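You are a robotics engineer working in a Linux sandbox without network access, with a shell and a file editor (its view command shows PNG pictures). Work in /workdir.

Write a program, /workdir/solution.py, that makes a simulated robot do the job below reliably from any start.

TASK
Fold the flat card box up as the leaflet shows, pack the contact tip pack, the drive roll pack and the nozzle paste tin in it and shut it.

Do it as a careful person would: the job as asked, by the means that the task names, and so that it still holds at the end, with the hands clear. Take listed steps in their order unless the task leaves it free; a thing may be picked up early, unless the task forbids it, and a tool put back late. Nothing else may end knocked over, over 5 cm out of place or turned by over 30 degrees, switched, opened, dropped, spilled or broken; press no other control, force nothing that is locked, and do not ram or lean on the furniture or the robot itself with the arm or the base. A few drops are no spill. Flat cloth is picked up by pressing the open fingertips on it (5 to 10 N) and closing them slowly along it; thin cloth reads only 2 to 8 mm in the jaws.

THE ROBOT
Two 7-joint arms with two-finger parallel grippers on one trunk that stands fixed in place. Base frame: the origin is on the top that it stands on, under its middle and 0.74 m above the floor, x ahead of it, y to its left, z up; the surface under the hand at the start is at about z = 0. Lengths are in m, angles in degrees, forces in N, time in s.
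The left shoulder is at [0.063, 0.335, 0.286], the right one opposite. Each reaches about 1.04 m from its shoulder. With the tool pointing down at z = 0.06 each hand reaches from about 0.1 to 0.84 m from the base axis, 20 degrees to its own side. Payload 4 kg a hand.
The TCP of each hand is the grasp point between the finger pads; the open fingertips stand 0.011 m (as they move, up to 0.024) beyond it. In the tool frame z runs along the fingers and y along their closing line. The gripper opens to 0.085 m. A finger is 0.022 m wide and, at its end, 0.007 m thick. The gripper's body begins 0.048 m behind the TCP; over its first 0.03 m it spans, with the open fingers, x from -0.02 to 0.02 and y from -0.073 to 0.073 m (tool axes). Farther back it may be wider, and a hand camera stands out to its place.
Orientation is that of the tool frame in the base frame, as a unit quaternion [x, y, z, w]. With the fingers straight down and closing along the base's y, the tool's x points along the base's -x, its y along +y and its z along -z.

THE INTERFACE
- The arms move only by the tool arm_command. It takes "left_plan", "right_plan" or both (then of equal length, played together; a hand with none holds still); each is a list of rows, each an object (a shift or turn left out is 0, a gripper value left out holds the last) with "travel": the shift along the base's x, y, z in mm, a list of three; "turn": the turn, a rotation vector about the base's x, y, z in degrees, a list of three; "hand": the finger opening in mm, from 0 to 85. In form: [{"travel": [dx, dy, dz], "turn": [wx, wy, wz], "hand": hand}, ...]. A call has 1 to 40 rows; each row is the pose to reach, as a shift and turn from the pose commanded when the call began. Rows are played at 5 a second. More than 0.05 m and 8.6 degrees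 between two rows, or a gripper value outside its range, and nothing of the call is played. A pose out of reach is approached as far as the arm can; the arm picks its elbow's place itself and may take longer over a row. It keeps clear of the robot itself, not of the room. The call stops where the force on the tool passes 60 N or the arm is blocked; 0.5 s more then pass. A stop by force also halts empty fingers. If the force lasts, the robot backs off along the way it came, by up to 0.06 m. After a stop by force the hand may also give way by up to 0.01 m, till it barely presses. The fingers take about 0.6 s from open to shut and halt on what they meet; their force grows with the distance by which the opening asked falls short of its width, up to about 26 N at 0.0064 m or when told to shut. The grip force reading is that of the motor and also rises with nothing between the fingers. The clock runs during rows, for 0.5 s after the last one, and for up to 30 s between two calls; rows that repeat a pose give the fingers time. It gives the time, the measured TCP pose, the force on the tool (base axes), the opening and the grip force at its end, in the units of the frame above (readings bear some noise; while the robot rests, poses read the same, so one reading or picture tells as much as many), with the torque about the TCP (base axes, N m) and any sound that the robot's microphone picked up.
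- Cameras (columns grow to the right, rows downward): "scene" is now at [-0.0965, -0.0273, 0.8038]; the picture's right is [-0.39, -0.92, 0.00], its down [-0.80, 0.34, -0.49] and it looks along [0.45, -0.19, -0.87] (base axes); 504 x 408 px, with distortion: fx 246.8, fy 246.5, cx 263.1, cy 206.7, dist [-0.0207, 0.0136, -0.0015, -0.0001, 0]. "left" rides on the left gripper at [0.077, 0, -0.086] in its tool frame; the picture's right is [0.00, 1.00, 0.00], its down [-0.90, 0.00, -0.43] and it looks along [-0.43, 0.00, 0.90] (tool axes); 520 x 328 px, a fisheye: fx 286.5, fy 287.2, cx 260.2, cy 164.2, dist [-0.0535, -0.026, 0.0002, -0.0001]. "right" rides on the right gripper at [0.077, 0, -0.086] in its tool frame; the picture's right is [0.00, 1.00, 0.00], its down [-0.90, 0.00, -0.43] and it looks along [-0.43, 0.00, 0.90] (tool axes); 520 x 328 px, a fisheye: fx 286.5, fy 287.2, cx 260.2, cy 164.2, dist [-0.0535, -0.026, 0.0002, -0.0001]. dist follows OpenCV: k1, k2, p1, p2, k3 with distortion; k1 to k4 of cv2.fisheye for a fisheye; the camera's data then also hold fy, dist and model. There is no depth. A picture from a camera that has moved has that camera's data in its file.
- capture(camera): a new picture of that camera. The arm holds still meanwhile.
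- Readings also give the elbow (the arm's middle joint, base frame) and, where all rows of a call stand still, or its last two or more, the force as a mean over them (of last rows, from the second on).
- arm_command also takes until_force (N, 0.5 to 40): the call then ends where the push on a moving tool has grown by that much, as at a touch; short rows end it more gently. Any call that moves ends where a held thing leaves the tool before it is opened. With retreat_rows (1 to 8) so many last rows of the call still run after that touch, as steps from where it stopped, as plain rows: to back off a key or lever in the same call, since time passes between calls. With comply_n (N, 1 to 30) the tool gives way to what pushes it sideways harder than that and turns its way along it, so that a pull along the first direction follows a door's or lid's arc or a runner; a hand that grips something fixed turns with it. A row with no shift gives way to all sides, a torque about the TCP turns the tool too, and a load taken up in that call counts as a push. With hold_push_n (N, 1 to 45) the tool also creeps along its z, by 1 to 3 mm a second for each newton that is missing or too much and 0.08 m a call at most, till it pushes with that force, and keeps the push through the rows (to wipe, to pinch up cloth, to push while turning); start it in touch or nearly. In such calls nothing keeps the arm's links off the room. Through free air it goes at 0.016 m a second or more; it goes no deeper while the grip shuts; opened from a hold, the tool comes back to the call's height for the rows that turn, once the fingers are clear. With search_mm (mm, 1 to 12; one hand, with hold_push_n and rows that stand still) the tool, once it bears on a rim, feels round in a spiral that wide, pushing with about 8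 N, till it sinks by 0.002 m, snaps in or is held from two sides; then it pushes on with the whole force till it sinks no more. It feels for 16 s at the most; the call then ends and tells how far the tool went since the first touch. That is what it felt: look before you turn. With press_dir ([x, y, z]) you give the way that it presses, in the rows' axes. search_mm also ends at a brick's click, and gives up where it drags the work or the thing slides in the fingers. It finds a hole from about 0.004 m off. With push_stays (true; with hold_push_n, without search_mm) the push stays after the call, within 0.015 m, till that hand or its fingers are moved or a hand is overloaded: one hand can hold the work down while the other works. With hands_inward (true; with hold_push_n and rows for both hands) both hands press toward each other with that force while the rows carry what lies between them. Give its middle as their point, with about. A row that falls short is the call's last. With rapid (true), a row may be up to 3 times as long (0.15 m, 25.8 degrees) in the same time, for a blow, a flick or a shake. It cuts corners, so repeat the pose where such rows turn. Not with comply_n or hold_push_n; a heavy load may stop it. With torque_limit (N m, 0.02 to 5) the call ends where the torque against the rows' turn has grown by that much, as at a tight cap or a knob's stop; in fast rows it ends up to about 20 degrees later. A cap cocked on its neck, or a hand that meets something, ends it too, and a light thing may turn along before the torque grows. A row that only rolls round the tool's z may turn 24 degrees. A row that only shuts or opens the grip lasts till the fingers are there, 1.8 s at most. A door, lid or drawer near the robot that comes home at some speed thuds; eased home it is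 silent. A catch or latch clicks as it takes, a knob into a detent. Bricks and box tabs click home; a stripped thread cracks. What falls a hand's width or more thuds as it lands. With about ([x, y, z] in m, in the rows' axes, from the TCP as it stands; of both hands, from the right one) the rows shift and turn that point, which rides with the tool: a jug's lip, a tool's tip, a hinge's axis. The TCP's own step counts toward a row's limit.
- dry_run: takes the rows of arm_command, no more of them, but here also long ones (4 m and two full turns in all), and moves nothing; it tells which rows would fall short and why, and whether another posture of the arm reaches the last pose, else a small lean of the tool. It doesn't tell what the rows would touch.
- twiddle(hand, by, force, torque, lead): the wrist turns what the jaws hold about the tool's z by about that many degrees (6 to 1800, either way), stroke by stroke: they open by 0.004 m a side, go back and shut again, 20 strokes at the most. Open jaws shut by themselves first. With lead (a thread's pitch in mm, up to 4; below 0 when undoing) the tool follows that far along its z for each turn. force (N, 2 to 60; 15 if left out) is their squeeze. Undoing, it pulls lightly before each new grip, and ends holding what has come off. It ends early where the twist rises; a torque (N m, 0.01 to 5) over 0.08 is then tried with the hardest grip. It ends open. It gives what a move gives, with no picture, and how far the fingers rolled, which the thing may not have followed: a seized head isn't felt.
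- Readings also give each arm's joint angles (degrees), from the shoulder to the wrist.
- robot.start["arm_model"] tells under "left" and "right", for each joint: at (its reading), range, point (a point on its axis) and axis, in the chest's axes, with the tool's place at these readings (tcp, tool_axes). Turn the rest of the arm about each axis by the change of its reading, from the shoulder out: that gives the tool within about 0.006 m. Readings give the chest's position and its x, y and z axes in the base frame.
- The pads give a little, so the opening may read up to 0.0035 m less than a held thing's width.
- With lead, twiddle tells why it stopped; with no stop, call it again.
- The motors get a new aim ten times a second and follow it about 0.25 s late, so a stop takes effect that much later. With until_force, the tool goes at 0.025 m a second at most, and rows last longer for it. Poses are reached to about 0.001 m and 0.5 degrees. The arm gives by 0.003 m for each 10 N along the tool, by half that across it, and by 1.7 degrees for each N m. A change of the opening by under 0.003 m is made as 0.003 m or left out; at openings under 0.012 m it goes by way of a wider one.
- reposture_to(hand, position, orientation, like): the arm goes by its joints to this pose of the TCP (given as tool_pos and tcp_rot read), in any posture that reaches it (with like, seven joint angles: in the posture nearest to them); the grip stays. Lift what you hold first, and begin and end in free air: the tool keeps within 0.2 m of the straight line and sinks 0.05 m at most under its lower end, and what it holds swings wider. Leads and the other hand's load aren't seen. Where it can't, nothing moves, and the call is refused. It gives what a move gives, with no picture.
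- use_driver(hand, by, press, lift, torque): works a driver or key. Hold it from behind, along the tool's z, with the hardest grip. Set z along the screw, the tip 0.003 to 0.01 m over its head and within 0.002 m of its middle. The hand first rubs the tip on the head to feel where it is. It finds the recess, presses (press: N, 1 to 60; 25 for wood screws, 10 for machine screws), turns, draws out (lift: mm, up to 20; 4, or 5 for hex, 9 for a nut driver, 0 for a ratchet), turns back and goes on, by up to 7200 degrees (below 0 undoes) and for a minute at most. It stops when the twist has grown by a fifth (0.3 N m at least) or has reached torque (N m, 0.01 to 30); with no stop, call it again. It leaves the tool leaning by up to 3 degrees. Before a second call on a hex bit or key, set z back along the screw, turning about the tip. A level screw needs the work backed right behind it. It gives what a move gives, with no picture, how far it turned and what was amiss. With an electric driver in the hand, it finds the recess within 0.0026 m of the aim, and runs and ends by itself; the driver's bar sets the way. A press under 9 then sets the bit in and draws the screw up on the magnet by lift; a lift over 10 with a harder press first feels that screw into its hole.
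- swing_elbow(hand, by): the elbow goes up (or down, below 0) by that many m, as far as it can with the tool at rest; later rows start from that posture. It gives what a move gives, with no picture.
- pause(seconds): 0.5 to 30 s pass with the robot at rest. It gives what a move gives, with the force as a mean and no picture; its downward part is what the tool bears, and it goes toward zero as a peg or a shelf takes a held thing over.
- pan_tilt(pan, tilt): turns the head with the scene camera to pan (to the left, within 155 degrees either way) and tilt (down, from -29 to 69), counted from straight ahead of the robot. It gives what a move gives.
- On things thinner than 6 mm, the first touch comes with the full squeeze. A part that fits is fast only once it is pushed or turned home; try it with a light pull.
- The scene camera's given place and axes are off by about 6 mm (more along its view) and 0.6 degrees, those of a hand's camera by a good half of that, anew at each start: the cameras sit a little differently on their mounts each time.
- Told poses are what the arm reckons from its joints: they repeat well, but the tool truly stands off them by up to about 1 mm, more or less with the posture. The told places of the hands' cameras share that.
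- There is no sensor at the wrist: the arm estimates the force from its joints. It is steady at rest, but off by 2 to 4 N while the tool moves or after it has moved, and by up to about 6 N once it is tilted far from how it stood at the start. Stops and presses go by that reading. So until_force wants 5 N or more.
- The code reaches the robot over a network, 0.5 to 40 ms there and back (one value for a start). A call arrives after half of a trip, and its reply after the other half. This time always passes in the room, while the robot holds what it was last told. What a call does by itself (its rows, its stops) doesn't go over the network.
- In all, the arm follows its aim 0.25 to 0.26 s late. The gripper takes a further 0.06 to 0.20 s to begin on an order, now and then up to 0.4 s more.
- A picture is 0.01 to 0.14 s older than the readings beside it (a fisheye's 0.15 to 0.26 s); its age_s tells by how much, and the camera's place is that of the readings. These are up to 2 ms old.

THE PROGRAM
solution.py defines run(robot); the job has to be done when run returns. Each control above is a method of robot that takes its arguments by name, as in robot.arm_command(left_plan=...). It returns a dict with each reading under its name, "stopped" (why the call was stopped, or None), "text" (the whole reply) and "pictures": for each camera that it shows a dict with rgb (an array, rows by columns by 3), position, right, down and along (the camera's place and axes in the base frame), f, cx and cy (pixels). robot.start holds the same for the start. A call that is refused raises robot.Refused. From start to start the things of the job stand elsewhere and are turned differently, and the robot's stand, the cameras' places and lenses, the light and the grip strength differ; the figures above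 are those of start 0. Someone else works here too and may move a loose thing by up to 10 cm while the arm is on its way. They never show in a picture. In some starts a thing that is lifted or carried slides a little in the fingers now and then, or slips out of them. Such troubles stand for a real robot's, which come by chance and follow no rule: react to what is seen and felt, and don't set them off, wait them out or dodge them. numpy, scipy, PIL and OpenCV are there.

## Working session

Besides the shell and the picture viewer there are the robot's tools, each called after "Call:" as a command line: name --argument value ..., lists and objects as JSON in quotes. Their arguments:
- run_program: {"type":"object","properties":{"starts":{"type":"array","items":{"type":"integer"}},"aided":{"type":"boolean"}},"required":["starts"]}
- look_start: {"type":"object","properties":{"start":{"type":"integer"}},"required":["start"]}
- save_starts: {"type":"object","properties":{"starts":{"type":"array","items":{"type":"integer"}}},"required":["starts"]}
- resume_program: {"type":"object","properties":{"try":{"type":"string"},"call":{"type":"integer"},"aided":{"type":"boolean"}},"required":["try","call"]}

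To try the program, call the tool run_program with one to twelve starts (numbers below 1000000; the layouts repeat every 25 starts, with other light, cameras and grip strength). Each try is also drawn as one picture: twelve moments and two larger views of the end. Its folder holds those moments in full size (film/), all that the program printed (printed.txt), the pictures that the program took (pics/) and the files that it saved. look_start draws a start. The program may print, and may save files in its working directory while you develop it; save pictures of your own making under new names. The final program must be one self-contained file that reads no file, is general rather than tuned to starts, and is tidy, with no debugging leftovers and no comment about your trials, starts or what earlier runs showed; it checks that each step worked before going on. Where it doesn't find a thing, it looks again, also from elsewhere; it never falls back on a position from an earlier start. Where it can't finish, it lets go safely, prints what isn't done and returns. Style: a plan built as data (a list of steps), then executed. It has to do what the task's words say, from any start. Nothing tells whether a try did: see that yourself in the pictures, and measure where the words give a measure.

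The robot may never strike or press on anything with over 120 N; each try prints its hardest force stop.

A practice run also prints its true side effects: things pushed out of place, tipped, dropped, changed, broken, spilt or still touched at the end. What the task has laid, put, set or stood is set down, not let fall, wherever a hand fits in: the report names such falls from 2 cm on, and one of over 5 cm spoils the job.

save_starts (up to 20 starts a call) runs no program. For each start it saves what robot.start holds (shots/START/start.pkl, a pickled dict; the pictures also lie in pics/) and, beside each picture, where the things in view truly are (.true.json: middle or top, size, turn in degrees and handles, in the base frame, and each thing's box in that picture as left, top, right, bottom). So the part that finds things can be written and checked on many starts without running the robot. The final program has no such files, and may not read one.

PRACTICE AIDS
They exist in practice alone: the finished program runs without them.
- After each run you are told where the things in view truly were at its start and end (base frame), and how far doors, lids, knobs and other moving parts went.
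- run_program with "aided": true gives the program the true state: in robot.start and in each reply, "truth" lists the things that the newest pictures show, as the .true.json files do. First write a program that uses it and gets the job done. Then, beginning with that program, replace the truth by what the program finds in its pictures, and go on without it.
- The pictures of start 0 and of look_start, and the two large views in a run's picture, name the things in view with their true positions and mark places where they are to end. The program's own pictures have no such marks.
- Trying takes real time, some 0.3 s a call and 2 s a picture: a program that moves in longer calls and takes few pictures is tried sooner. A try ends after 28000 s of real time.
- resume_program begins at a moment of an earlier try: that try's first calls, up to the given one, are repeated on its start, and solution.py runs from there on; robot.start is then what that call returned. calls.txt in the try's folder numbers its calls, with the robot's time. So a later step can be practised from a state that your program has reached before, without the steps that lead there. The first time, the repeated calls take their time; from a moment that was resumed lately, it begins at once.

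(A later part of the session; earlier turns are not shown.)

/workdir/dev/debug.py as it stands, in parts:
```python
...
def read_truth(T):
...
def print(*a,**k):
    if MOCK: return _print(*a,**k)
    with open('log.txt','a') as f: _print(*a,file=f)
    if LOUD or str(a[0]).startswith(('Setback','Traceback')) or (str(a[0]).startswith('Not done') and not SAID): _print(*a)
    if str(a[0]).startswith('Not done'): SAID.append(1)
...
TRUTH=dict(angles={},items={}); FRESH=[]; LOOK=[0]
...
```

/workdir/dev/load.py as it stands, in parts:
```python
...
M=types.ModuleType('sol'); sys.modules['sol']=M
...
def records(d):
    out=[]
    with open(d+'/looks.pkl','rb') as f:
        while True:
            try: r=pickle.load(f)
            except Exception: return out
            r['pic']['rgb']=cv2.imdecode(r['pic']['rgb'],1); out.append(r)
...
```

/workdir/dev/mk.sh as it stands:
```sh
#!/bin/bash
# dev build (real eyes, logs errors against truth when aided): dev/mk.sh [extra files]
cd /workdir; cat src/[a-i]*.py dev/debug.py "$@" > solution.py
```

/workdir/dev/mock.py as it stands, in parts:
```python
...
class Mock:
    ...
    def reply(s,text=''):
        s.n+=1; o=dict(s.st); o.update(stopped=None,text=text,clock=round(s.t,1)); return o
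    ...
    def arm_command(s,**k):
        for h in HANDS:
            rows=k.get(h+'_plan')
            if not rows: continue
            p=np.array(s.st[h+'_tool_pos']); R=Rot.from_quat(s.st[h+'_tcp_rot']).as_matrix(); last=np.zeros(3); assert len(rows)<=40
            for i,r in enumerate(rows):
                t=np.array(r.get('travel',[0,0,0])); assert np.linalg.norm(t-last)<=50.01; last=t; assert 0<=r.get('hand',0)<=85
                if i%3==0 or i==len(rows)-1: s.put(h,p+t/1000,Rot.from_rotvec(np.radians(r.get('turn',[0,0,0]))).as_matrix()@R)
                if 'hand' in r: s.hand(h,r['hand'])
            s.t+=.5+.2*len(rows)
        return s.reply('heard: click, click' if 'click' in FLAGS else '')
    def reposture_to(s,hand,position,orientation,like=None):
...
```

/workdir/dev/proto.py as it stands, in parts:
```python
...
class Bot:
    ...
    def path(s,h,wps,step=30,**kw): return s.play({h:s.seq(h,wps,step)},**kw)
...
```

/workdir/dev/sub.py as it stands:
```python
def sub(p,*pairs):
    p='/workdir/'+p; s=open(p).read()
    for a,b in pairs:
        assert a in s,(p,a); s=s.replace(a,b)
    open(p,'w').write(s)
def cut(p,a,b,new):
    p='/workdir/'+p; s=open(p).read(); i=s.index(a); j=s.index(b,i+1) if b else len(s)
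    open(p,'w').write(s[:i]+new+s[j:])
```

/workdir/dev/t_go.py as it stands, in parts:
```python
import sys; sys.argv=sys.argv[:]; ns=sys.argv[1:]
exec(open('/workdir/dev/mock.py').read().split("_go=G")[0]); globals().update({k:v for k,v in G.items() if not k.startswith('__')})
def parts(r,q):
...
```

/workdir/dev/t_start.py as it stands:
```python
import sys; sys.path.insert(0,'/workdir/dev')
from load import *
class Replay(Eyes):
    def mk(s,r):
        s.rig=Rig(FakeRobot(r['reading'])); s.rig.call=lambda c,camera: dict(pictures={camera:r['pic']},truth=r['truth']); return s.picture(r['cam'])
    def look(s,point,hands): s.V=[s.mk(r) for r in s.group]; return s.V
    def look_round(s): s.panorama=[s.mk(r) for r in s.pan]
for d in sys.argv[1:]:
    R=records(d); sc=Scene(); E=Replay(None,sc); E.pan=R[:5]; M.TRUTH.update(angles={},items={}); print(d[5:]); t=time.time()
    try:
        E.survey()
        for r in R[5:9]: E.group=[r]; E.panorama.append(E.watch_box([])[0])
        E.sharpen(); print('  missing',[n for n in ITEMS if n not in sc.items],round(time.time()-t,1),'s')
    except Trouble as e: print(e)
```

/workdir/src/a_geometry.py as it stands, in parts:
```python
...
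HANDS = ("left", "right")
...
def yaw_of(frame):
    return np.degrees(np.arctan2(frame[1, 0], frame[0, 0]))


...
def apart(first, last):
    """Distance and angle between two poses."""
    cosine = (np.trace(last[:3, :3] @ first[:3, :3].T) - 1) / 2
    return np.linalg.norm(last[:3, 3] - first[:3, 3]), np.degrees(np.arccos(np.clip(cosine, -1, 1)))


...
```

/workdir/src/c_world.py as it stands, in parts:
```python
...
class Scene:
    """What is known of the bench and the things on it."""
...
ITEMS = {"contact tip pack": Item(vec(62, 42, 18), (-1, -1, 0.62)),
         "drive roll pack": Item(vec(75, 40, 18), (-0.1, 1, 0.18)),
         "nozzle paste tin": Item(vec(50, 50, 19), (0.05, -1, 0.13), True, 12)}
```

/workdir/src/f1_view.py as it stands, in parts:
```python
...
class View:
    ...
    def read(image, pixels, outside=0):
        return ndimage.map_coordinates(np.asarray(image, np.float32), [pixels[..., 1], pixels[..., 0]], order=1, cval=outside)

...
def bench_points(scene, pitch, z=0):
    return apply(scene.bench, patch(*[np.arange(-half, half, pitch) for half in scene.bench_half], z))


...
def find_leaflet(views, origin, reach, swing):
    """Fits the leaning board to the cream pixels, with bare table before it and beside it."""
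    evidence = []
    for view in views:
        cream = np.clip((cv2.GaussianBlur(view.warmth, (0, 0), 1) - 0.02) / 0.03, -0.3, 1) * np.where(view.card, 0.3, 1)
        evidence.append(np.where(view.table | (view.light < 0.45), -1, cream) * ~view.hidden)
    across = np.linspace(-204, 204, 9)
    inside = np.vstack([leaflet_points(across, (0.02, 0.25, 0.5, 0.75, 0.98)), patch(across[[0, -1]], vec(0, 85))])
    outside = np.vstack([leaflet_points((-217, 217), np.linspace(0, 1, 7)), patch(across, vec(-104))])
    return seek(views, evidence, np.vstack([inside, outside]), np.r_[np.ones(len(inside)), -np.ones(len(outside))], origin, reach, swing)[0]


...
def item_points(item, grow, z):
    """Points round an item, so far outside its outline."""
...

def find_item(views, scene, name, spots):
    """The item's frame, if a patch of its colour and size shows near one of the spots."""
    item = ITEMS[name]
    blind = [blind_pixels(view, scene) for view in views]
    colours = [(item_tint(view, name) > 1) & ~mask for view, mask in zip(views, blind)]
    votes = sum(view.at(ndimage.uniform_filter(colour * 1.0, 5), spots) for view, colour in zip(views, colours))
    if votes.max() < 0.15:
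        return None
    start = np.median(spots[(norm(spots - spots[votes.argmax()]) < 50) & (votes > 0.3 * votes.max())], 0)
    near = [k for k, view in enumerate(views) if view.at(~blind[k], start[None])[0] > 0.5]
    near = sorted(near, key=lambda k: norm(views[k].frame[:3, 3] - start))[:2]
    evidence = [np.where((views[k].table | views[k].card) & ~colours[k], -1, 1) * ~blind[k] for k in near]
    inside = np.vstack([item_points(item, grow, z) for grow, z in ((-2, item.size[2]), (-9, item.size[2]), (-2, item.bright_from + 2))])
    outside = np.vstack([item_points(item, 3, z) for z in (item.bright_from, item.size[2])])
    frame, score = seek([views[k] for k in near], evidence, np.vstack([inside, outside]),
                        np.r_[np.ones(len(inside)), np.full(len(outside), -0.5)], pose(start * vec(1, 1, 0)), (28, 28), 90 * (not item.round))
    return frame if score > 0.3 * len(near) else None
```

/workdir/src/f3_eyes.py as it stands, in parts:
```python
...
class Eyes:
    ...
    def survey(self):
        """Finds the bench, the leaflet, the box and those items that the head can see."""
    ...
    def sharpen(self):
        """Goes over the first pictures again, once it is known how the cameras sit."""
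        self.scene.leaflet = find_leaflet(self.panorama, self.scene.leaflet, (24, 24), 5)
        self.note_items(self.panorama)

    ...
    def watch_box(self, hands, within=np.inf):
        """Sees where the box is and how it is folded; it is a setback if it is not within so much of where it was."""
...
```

```bash
cd /workdir && export OMP_NUM_THREADS=1 OPENBLAS_NUM_THREADS=1 && python3 - <<'E'
import sys; sys.path.insert(0,'dev')
from sub import *
sub('src/f1_view.py',('outside = np.vstack([item_points(item, 3, z) for z in (item.bright_from, item.size[2])])','outside = np.vstack([item_points(item, grow, z) for grow, z in product((3, 8), (item.bright_from, item.size[2]))])'),
('np.full(len(outside), -0.5)','np.full(len(outside), -0.3)'))
sub('dev/mock.py',("s.reply('heard: click, click' if 'click' in FLAGS else '')","s.reply('heard: click, click' if 'click' in FLAGS and any(r.get('hand')==7 for h in HANDS for r in k.get(h+'_plan',[])) else '')"))
E
dev/mk.sh; (python3 dev/t_start.py runs/068_start{2,3,5,9,16,21} runs/067_start{0,22,23,1,4}  | grep -v "look\|missing \[\]" | awk 'NR%3==0' | cut -c1-150) & python3 dev/mock.py 6 2>&1 | cut -c1-170 | grep -v "^choice\|catch\|top lag\|overfold" | tail -22; wait
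```

```text
  items 6 con 10.4/-27 dri 1.1/-0 noz 9.1/0
  items 13 con 2.7/-21 dri 2.1/-5 noz 8.8/0
  items 20 con 2.1/-0 dri 6.4/6 noz 10.4/0
  items 27 con 0.9/-3 dri 2.7/0 noz 3.3/0
  items 34 con 2.6/-1 dri 1.6/-1 noz 9.0/0
  items 41 con 3.1/-0 dri 2.1/-5 noz 9.4/0
  items 48 con 4.4/48 dri 5.0/-5 noz 7.3/0
  items 55 con 1.0/-5 dri 24.7/77 noz 4.7/0
  items 62 con 2.8/2 dri 1.9/3 noz 12.3/0
  items 69 con 1.8/-2 dri 3.5/-4 noz 11.0/0
  items 76 con 2.3/2 dri 1.6/-1 noz 4.4/0
  look 41 t529 1.5 m0.98 sd0.9 err [-0.2  0.2] -0.0
   in box [-31.3 -14.6] 94
Done: pack the contact tip pack 529.5 cpu 44
slide right 0.92 [-22. 132.] -54 pinch
  look 42 t536 1.5 m0.98 sd0.9 err [-0.2 -0.1] 0.0
  look 43 t546 1.5 m0.97 sd1.0 err [-0.2 -0.2] -0.0
  items 44 dri 1.7/-1
  look 45 t562 1.5 m0.97 sd1.0 err [-0.1 -0. ] -0.0
   placed 40.0 [0. 0. 0.] [ 0.   0.  -1.5]
  look 46 t568 1.5 m0.98 sd1.0 err [-0.1  0. ] 0.0
   in box [ 29.4 -14.2] -88
Done: pack the drive roll pack 568.3 cpu 48
  items 47 noz 2.4/0
  look 48 t584 1.5 m0.97 sd1.0 err [-0.1 -0. ] -0.0
   placed 50.0 [0. 0. 0.] [ 0.   0.  -1.5]
  look 49 t590 1.5 m0.98 sd1.0 err [-0.  -0.1] -0.0
   in box [-23.   41.8] -144
Done: pack the nozzle paste tin 590.7 cpu 49
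  look 50 t600 1.5 m0.97 sd0.9 err [-0.1 -0.1] -0.0
  look 51 t630 1.5 m0.98 sd0.8 err [-0.1 -0. ] -0.0 back 92(89) c144 lid 95(92) c70 flap 88(88) c1?
Done: shut the lid and tuck it in 629.8 cpu 52
mock ok 517 calls 637 s; cpu 52 inside 3
```

```bash
cd /workdir && export OMP_NUM_THREADS=1 OPENBLAS_NUM_THREADS=1 && python3 - <<'E'
import sys; sys.path.insert(0,'dev')
from sub import *
sub('src/f1_view.py',('outside = np.vstack([item_points(item, grow, z) for grow, z in product((3, 8), (item.bright_from, item.size[2]))])','outside = np.vstack([item_points(item, 3, z) for z in (item.bright_from, item.size[2])])'),
('np.full(len(outside), -0.3)','np.full(len(outside), -0.5)'),
('''    evidence = [np.where((views[k].table | views[k].card) & ~colours[k], -1, 1) * ~blind[k] for k in near]
''','''    evidence = [ndimage.minimum_filter(np.where((views[k].table | views[k].card) & ~colours[k], -1., 1), 3) for k in near]
    evidence = [ndimage.gaussian_filter(image, 1.2) * ~blind[k] for k, image in zip(near, evidence)]
'''))
E
python3 dev/t_start.py runs/068_start{2,3,5,9,16,21} runs/067_start{0,22,23,1,4}  | grep -v "look\|missing \[\]" | awk 'NR%3!=1' | paste - - | cut -c1-150
```

```text
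  items 0 dri 6.9/-4 noz 7.9/0	  items 6 dri 1.4/-0 noz 1.3/0
068_start3	  items 7 con 65.3/-10 dri 9.5/4 noz 11.9/0
068_start5	  items 14 dri 16.2/-4 noz 14.1/0
  missing ['contact tip pack'] 3.4 s	068_start9
  items 27 dri 0.8/-1 noz 1.4/0	  missing ['contact tip pack'] 3.5 s
  items 28 dri 8.1/-1 noz 12.6/0	  items 34 dri 2.2/-2 noz 1.9/0
068_start21	  items 35 dri 11.7/-4 noz 12.1/0
  missing ['contact tip pack'] 3.6 s	067_start0
  items 48 dri 30.4/10 noz 3.3/0	  missing ['contact tip pack'] 3.4 s
  items 49 noz 16.2/0	  items 55 noz 1.6/0
067_start23	  items 56 dri 17.3/-5 noz 20.3/0
  missing ['contact tip pack'] 3.4 s	067_start1
  items 69 dri 1.5/-2 noz 3.0/0	  missing ['contact tip pack'] 3.3 s
  items 70 dri 2.7/0 noz 7.5/0	  items 76 dri 1.2/-2 noz 0.6/0
```

```bash
cd /workdir && export OMP_NUM_THREADS=1 OPENBLAS_NUM_THREADS=1 && cat > dev/t_item.py <<'E'
import sys; sys.argv=sys.argv[:1]
exec(open('/workdir/dev/t_start.py').read()); M.log=lambda *a:None
cases=[]
for d in ['runs/068_start%d'%k for k in(2,3,5,9,16,21)]+['runs/067_start%d'%k for k in(0,1,4)]:
    R=records(d); sc=Scene(); E=Replay(None,sc); E.pan=R[:5]; M.TRUTH.update(angles={},items={}); E.survey()
    for r in R[5:9]: E.group=[r]; E.panorama.append(E.watch_box([])[0])
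    E.sharpen(); T=read_truth(sum([r['truth'] for r in R[:12]],[]))['items']
    for n in T: cases+=[('head',n,E.panorama[:5],sc,T[n]),('both',n,E.panorama,sc,T[n])]
    for r in R:
        if r['kind'][0]=='item' and r['kind'][1] in read_truth(r['truth'])['items']: cases.append(('close',r['kind'][1],[E.mk(r)],sc,read_truth(r['truth'])['items'][r['kind'][1]]))
src=open('/workdir/src/f1_view.py').read(); src=src[src.index('def find_item'):]
i=src.index('    evidence = ['); j=src.index('    inside =')
for tag,code in dict(
 plain="ev=lambda m,c:2.*m-1",
 blur="ev=lambda m,c:ndimage.gaussian_filter(2.*m-1,1.2)",
 blur2="ev=lambda m,c:ndimage.gaussian_filter(2.*m-1,2)",
 closeblur="ev=lambda m,c:ndimage.gaussian_filter(2.*ndimage.binary_closing(m,iterations=2)-1,1.5)",
 closeerode="ev=lambda m,c:ndimage.gaussian_filter(2.*ndimage.binary_erosion(ndimage.binary_closing(m,iterations=2))-1,1.2)",
 ).items():
    G=dict(M.__dict__); exec(code,G); exec(src[:i]+"    evidence = [ev(~(views[k].table | views[k].card) | colours[k], colours[k]) * ~blind[k] for k in near]\n"+src[j:],G); out={}
    for kind,n,V,sc,t in cases:
        f=G['find_item'](V,sc,n,bench_points(sc,8,14)); out.setdefault((kind,n[:3]),[]).append((np.nan,np.nan) if f is None else (apart(f,t)[0],0 if ITEMS[n].round else abs((yaw_of(f)-yaw_of(t)+90)%180-90)))
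    print(tag.ljust(10),*[f"{k[0][0]}{k[1][0]} {np.nanmedian(np.array(v)[:,0]):.1f}/{np.nanmax(np.array(v)[:,0]):.0f}/{np.nanmax(np.array(v)[:,1]):.0f}d/{np.isnan(v)[:,0].sum()}m |" for k,v in sorted(out.items())])
E
python3 dev/t_item.py
```

```text
plain      bc 2.2/4/15d/0m | bd 2.5/6/5d/0m | bn 8.8/11/0d/0m | cc 2.0/3/2d/0m | cd 1.4/3/1d/0m | cn 1.1/2/0d/0m | hc 2.2/6/11d/2m | hd 4.2/7/10d/1m | hn 9.5/15/0d/0m |
blur       bc 1.9/3/3d/1m | bd 1.0/3/21d/0m | bn 5.6/9/0d/0m | cc 0.9/3/2d/0m | cd 1.1/2/1d/0m | cn 1.2/2/0d/0m | hc 2.5/5/2d/5m | hd 2.2/4/6d/1m | hn 5.5/11/0d/0m |
blur2      bc 1.4/5/7d/2m | bd 1.9/20/39d/0m | bn 3.4/9/0d/0m | cc 0.7/2/1d/0m | cd 1.1/2/1d/0m | cn 1.0/2/0d/0m | hc 4.5/5/12d/6m | hd 2.8/10/16d/1m | hn 2.1/11/0d/0m |
closeblur  bc 1.2/21/73d/0m | bd 1.4/10/4d/0m | bn 4.5/9/0d/0m | cc 0.9/3/2d/0m | cd 1.1/1/1d/0m | cn 1.2/2/0d/0m | hc 3.2/16/75d/1m | hd 2.5/10/15d/1m | hn 4.5/11/0d/0m |
closeerode bc 1.3/22/75d/0m | bd 1.2/12/5d/0m | bn 3.1/6/0d/0m | cc 0.9/2/2d/0m | cd 1.1/2/1d/0m | cn 1.2/2/0d/0m | hc 3.3/16/75d/3m | hd 2.4/12/6d/1m | hn 3.1/5/0d/0m |
```

```bash
cd /workdir && export OMP_NUM_THREADS=1 OPENBLAS_NUM_THREADS=1 && python3 - <<'E'
import sys; sys.path.insert(0,'dev')
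from sub import *
cut('src/f1_view.py','    evidence = [ndimage.minimum_filter','    inside =','''    evidence = [ndimage.gaussian_filter(np.where((views[k].table | views[k].card) & ~colours[k], -1., 1), 1.2) * ~blind[k] for k in near]
''')
sub('src/f1_view.py',('score > 0.3 * len(near)','score > 0.2 * len(near)'))
E
dev/mk.sh; cat > dev/mk1.sh <<'E'
#!/bin/bash
# mock one start with faults, short report: dev/mk1.sh START [faults]
cd /workdir; export OMP_NUM_THREADS=1 OPENBLAS_NUM_THREADS=1; f=/tmp/mock/$1.txt; timeout 500 python3 dev/mock.py "$@" > $f 2>&1
echo "$*: done $(grep -c ^Done $f) slides $(grep -c ^slide $f) drag $(grep -c DRAG $f) reach $(grep -c REACH $f) inspect $(grep -c inspect $f) faults $(grep -c FAULT $f) bad $(grep -c BAD $f) setbacks $(grep -c Setback $f) | $(grep -m1 'Not done' $f | cut -c10-) | $(grep -m1 Traceback $f) $(tail -1 $f | cut -c1-90)"
E
chmod +x dev/mk1.sh; cat > dev/allmock.sh <<'E'
#!/bin/bash
# dev/allmock.sh "STARTS" [faults]
S=${1:-$(seq 0 24)}; shift; echo $S | tr ' ' '\n' | xargs -P2 -I{} /workdir/dev/mk1.sh {} "$@"
E
dev/allmock.sh "7 13 10 20" box=0.02 item=0.02 slip=0.15 fold=0.12
```

```text
7 box=0.02 item=0.02 slip=0.15 fold=0.12: done 15 slides 5 drag 0 reach 0 inspect 1 faults 6 bad 0 setbacks 6 |  |  mock ok 599 calls 735 s; cpu 61 inside 3
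13 box=0.02 item=0.02 slip=0.15 fold=0.12: done 16 slides 7 drag 0 reach 0 inspect 1 faults 10 bad 0 setbacks 3 |  |  mock ok 629 calls 756 s; cpu 74 inside 3
20 box=0.02 item=0.02 slip=0.15 fold=0.12: done 15 slides 12 drag 1 reach 0 inspect 2 faults 13 bad 0 setbacks 13 |  |  mock ok 771 calls 877 s; cpu 92 inside 3
10 box=0.02 item=0.02 slip=0.15 fold=0.12: done 15 slides 6 drag 0 reach 0 inspect 1 faults 11 bad 0 setbacks 18 |  |  mock ok 654 calls 821 s; cpu 121 inside 3
```

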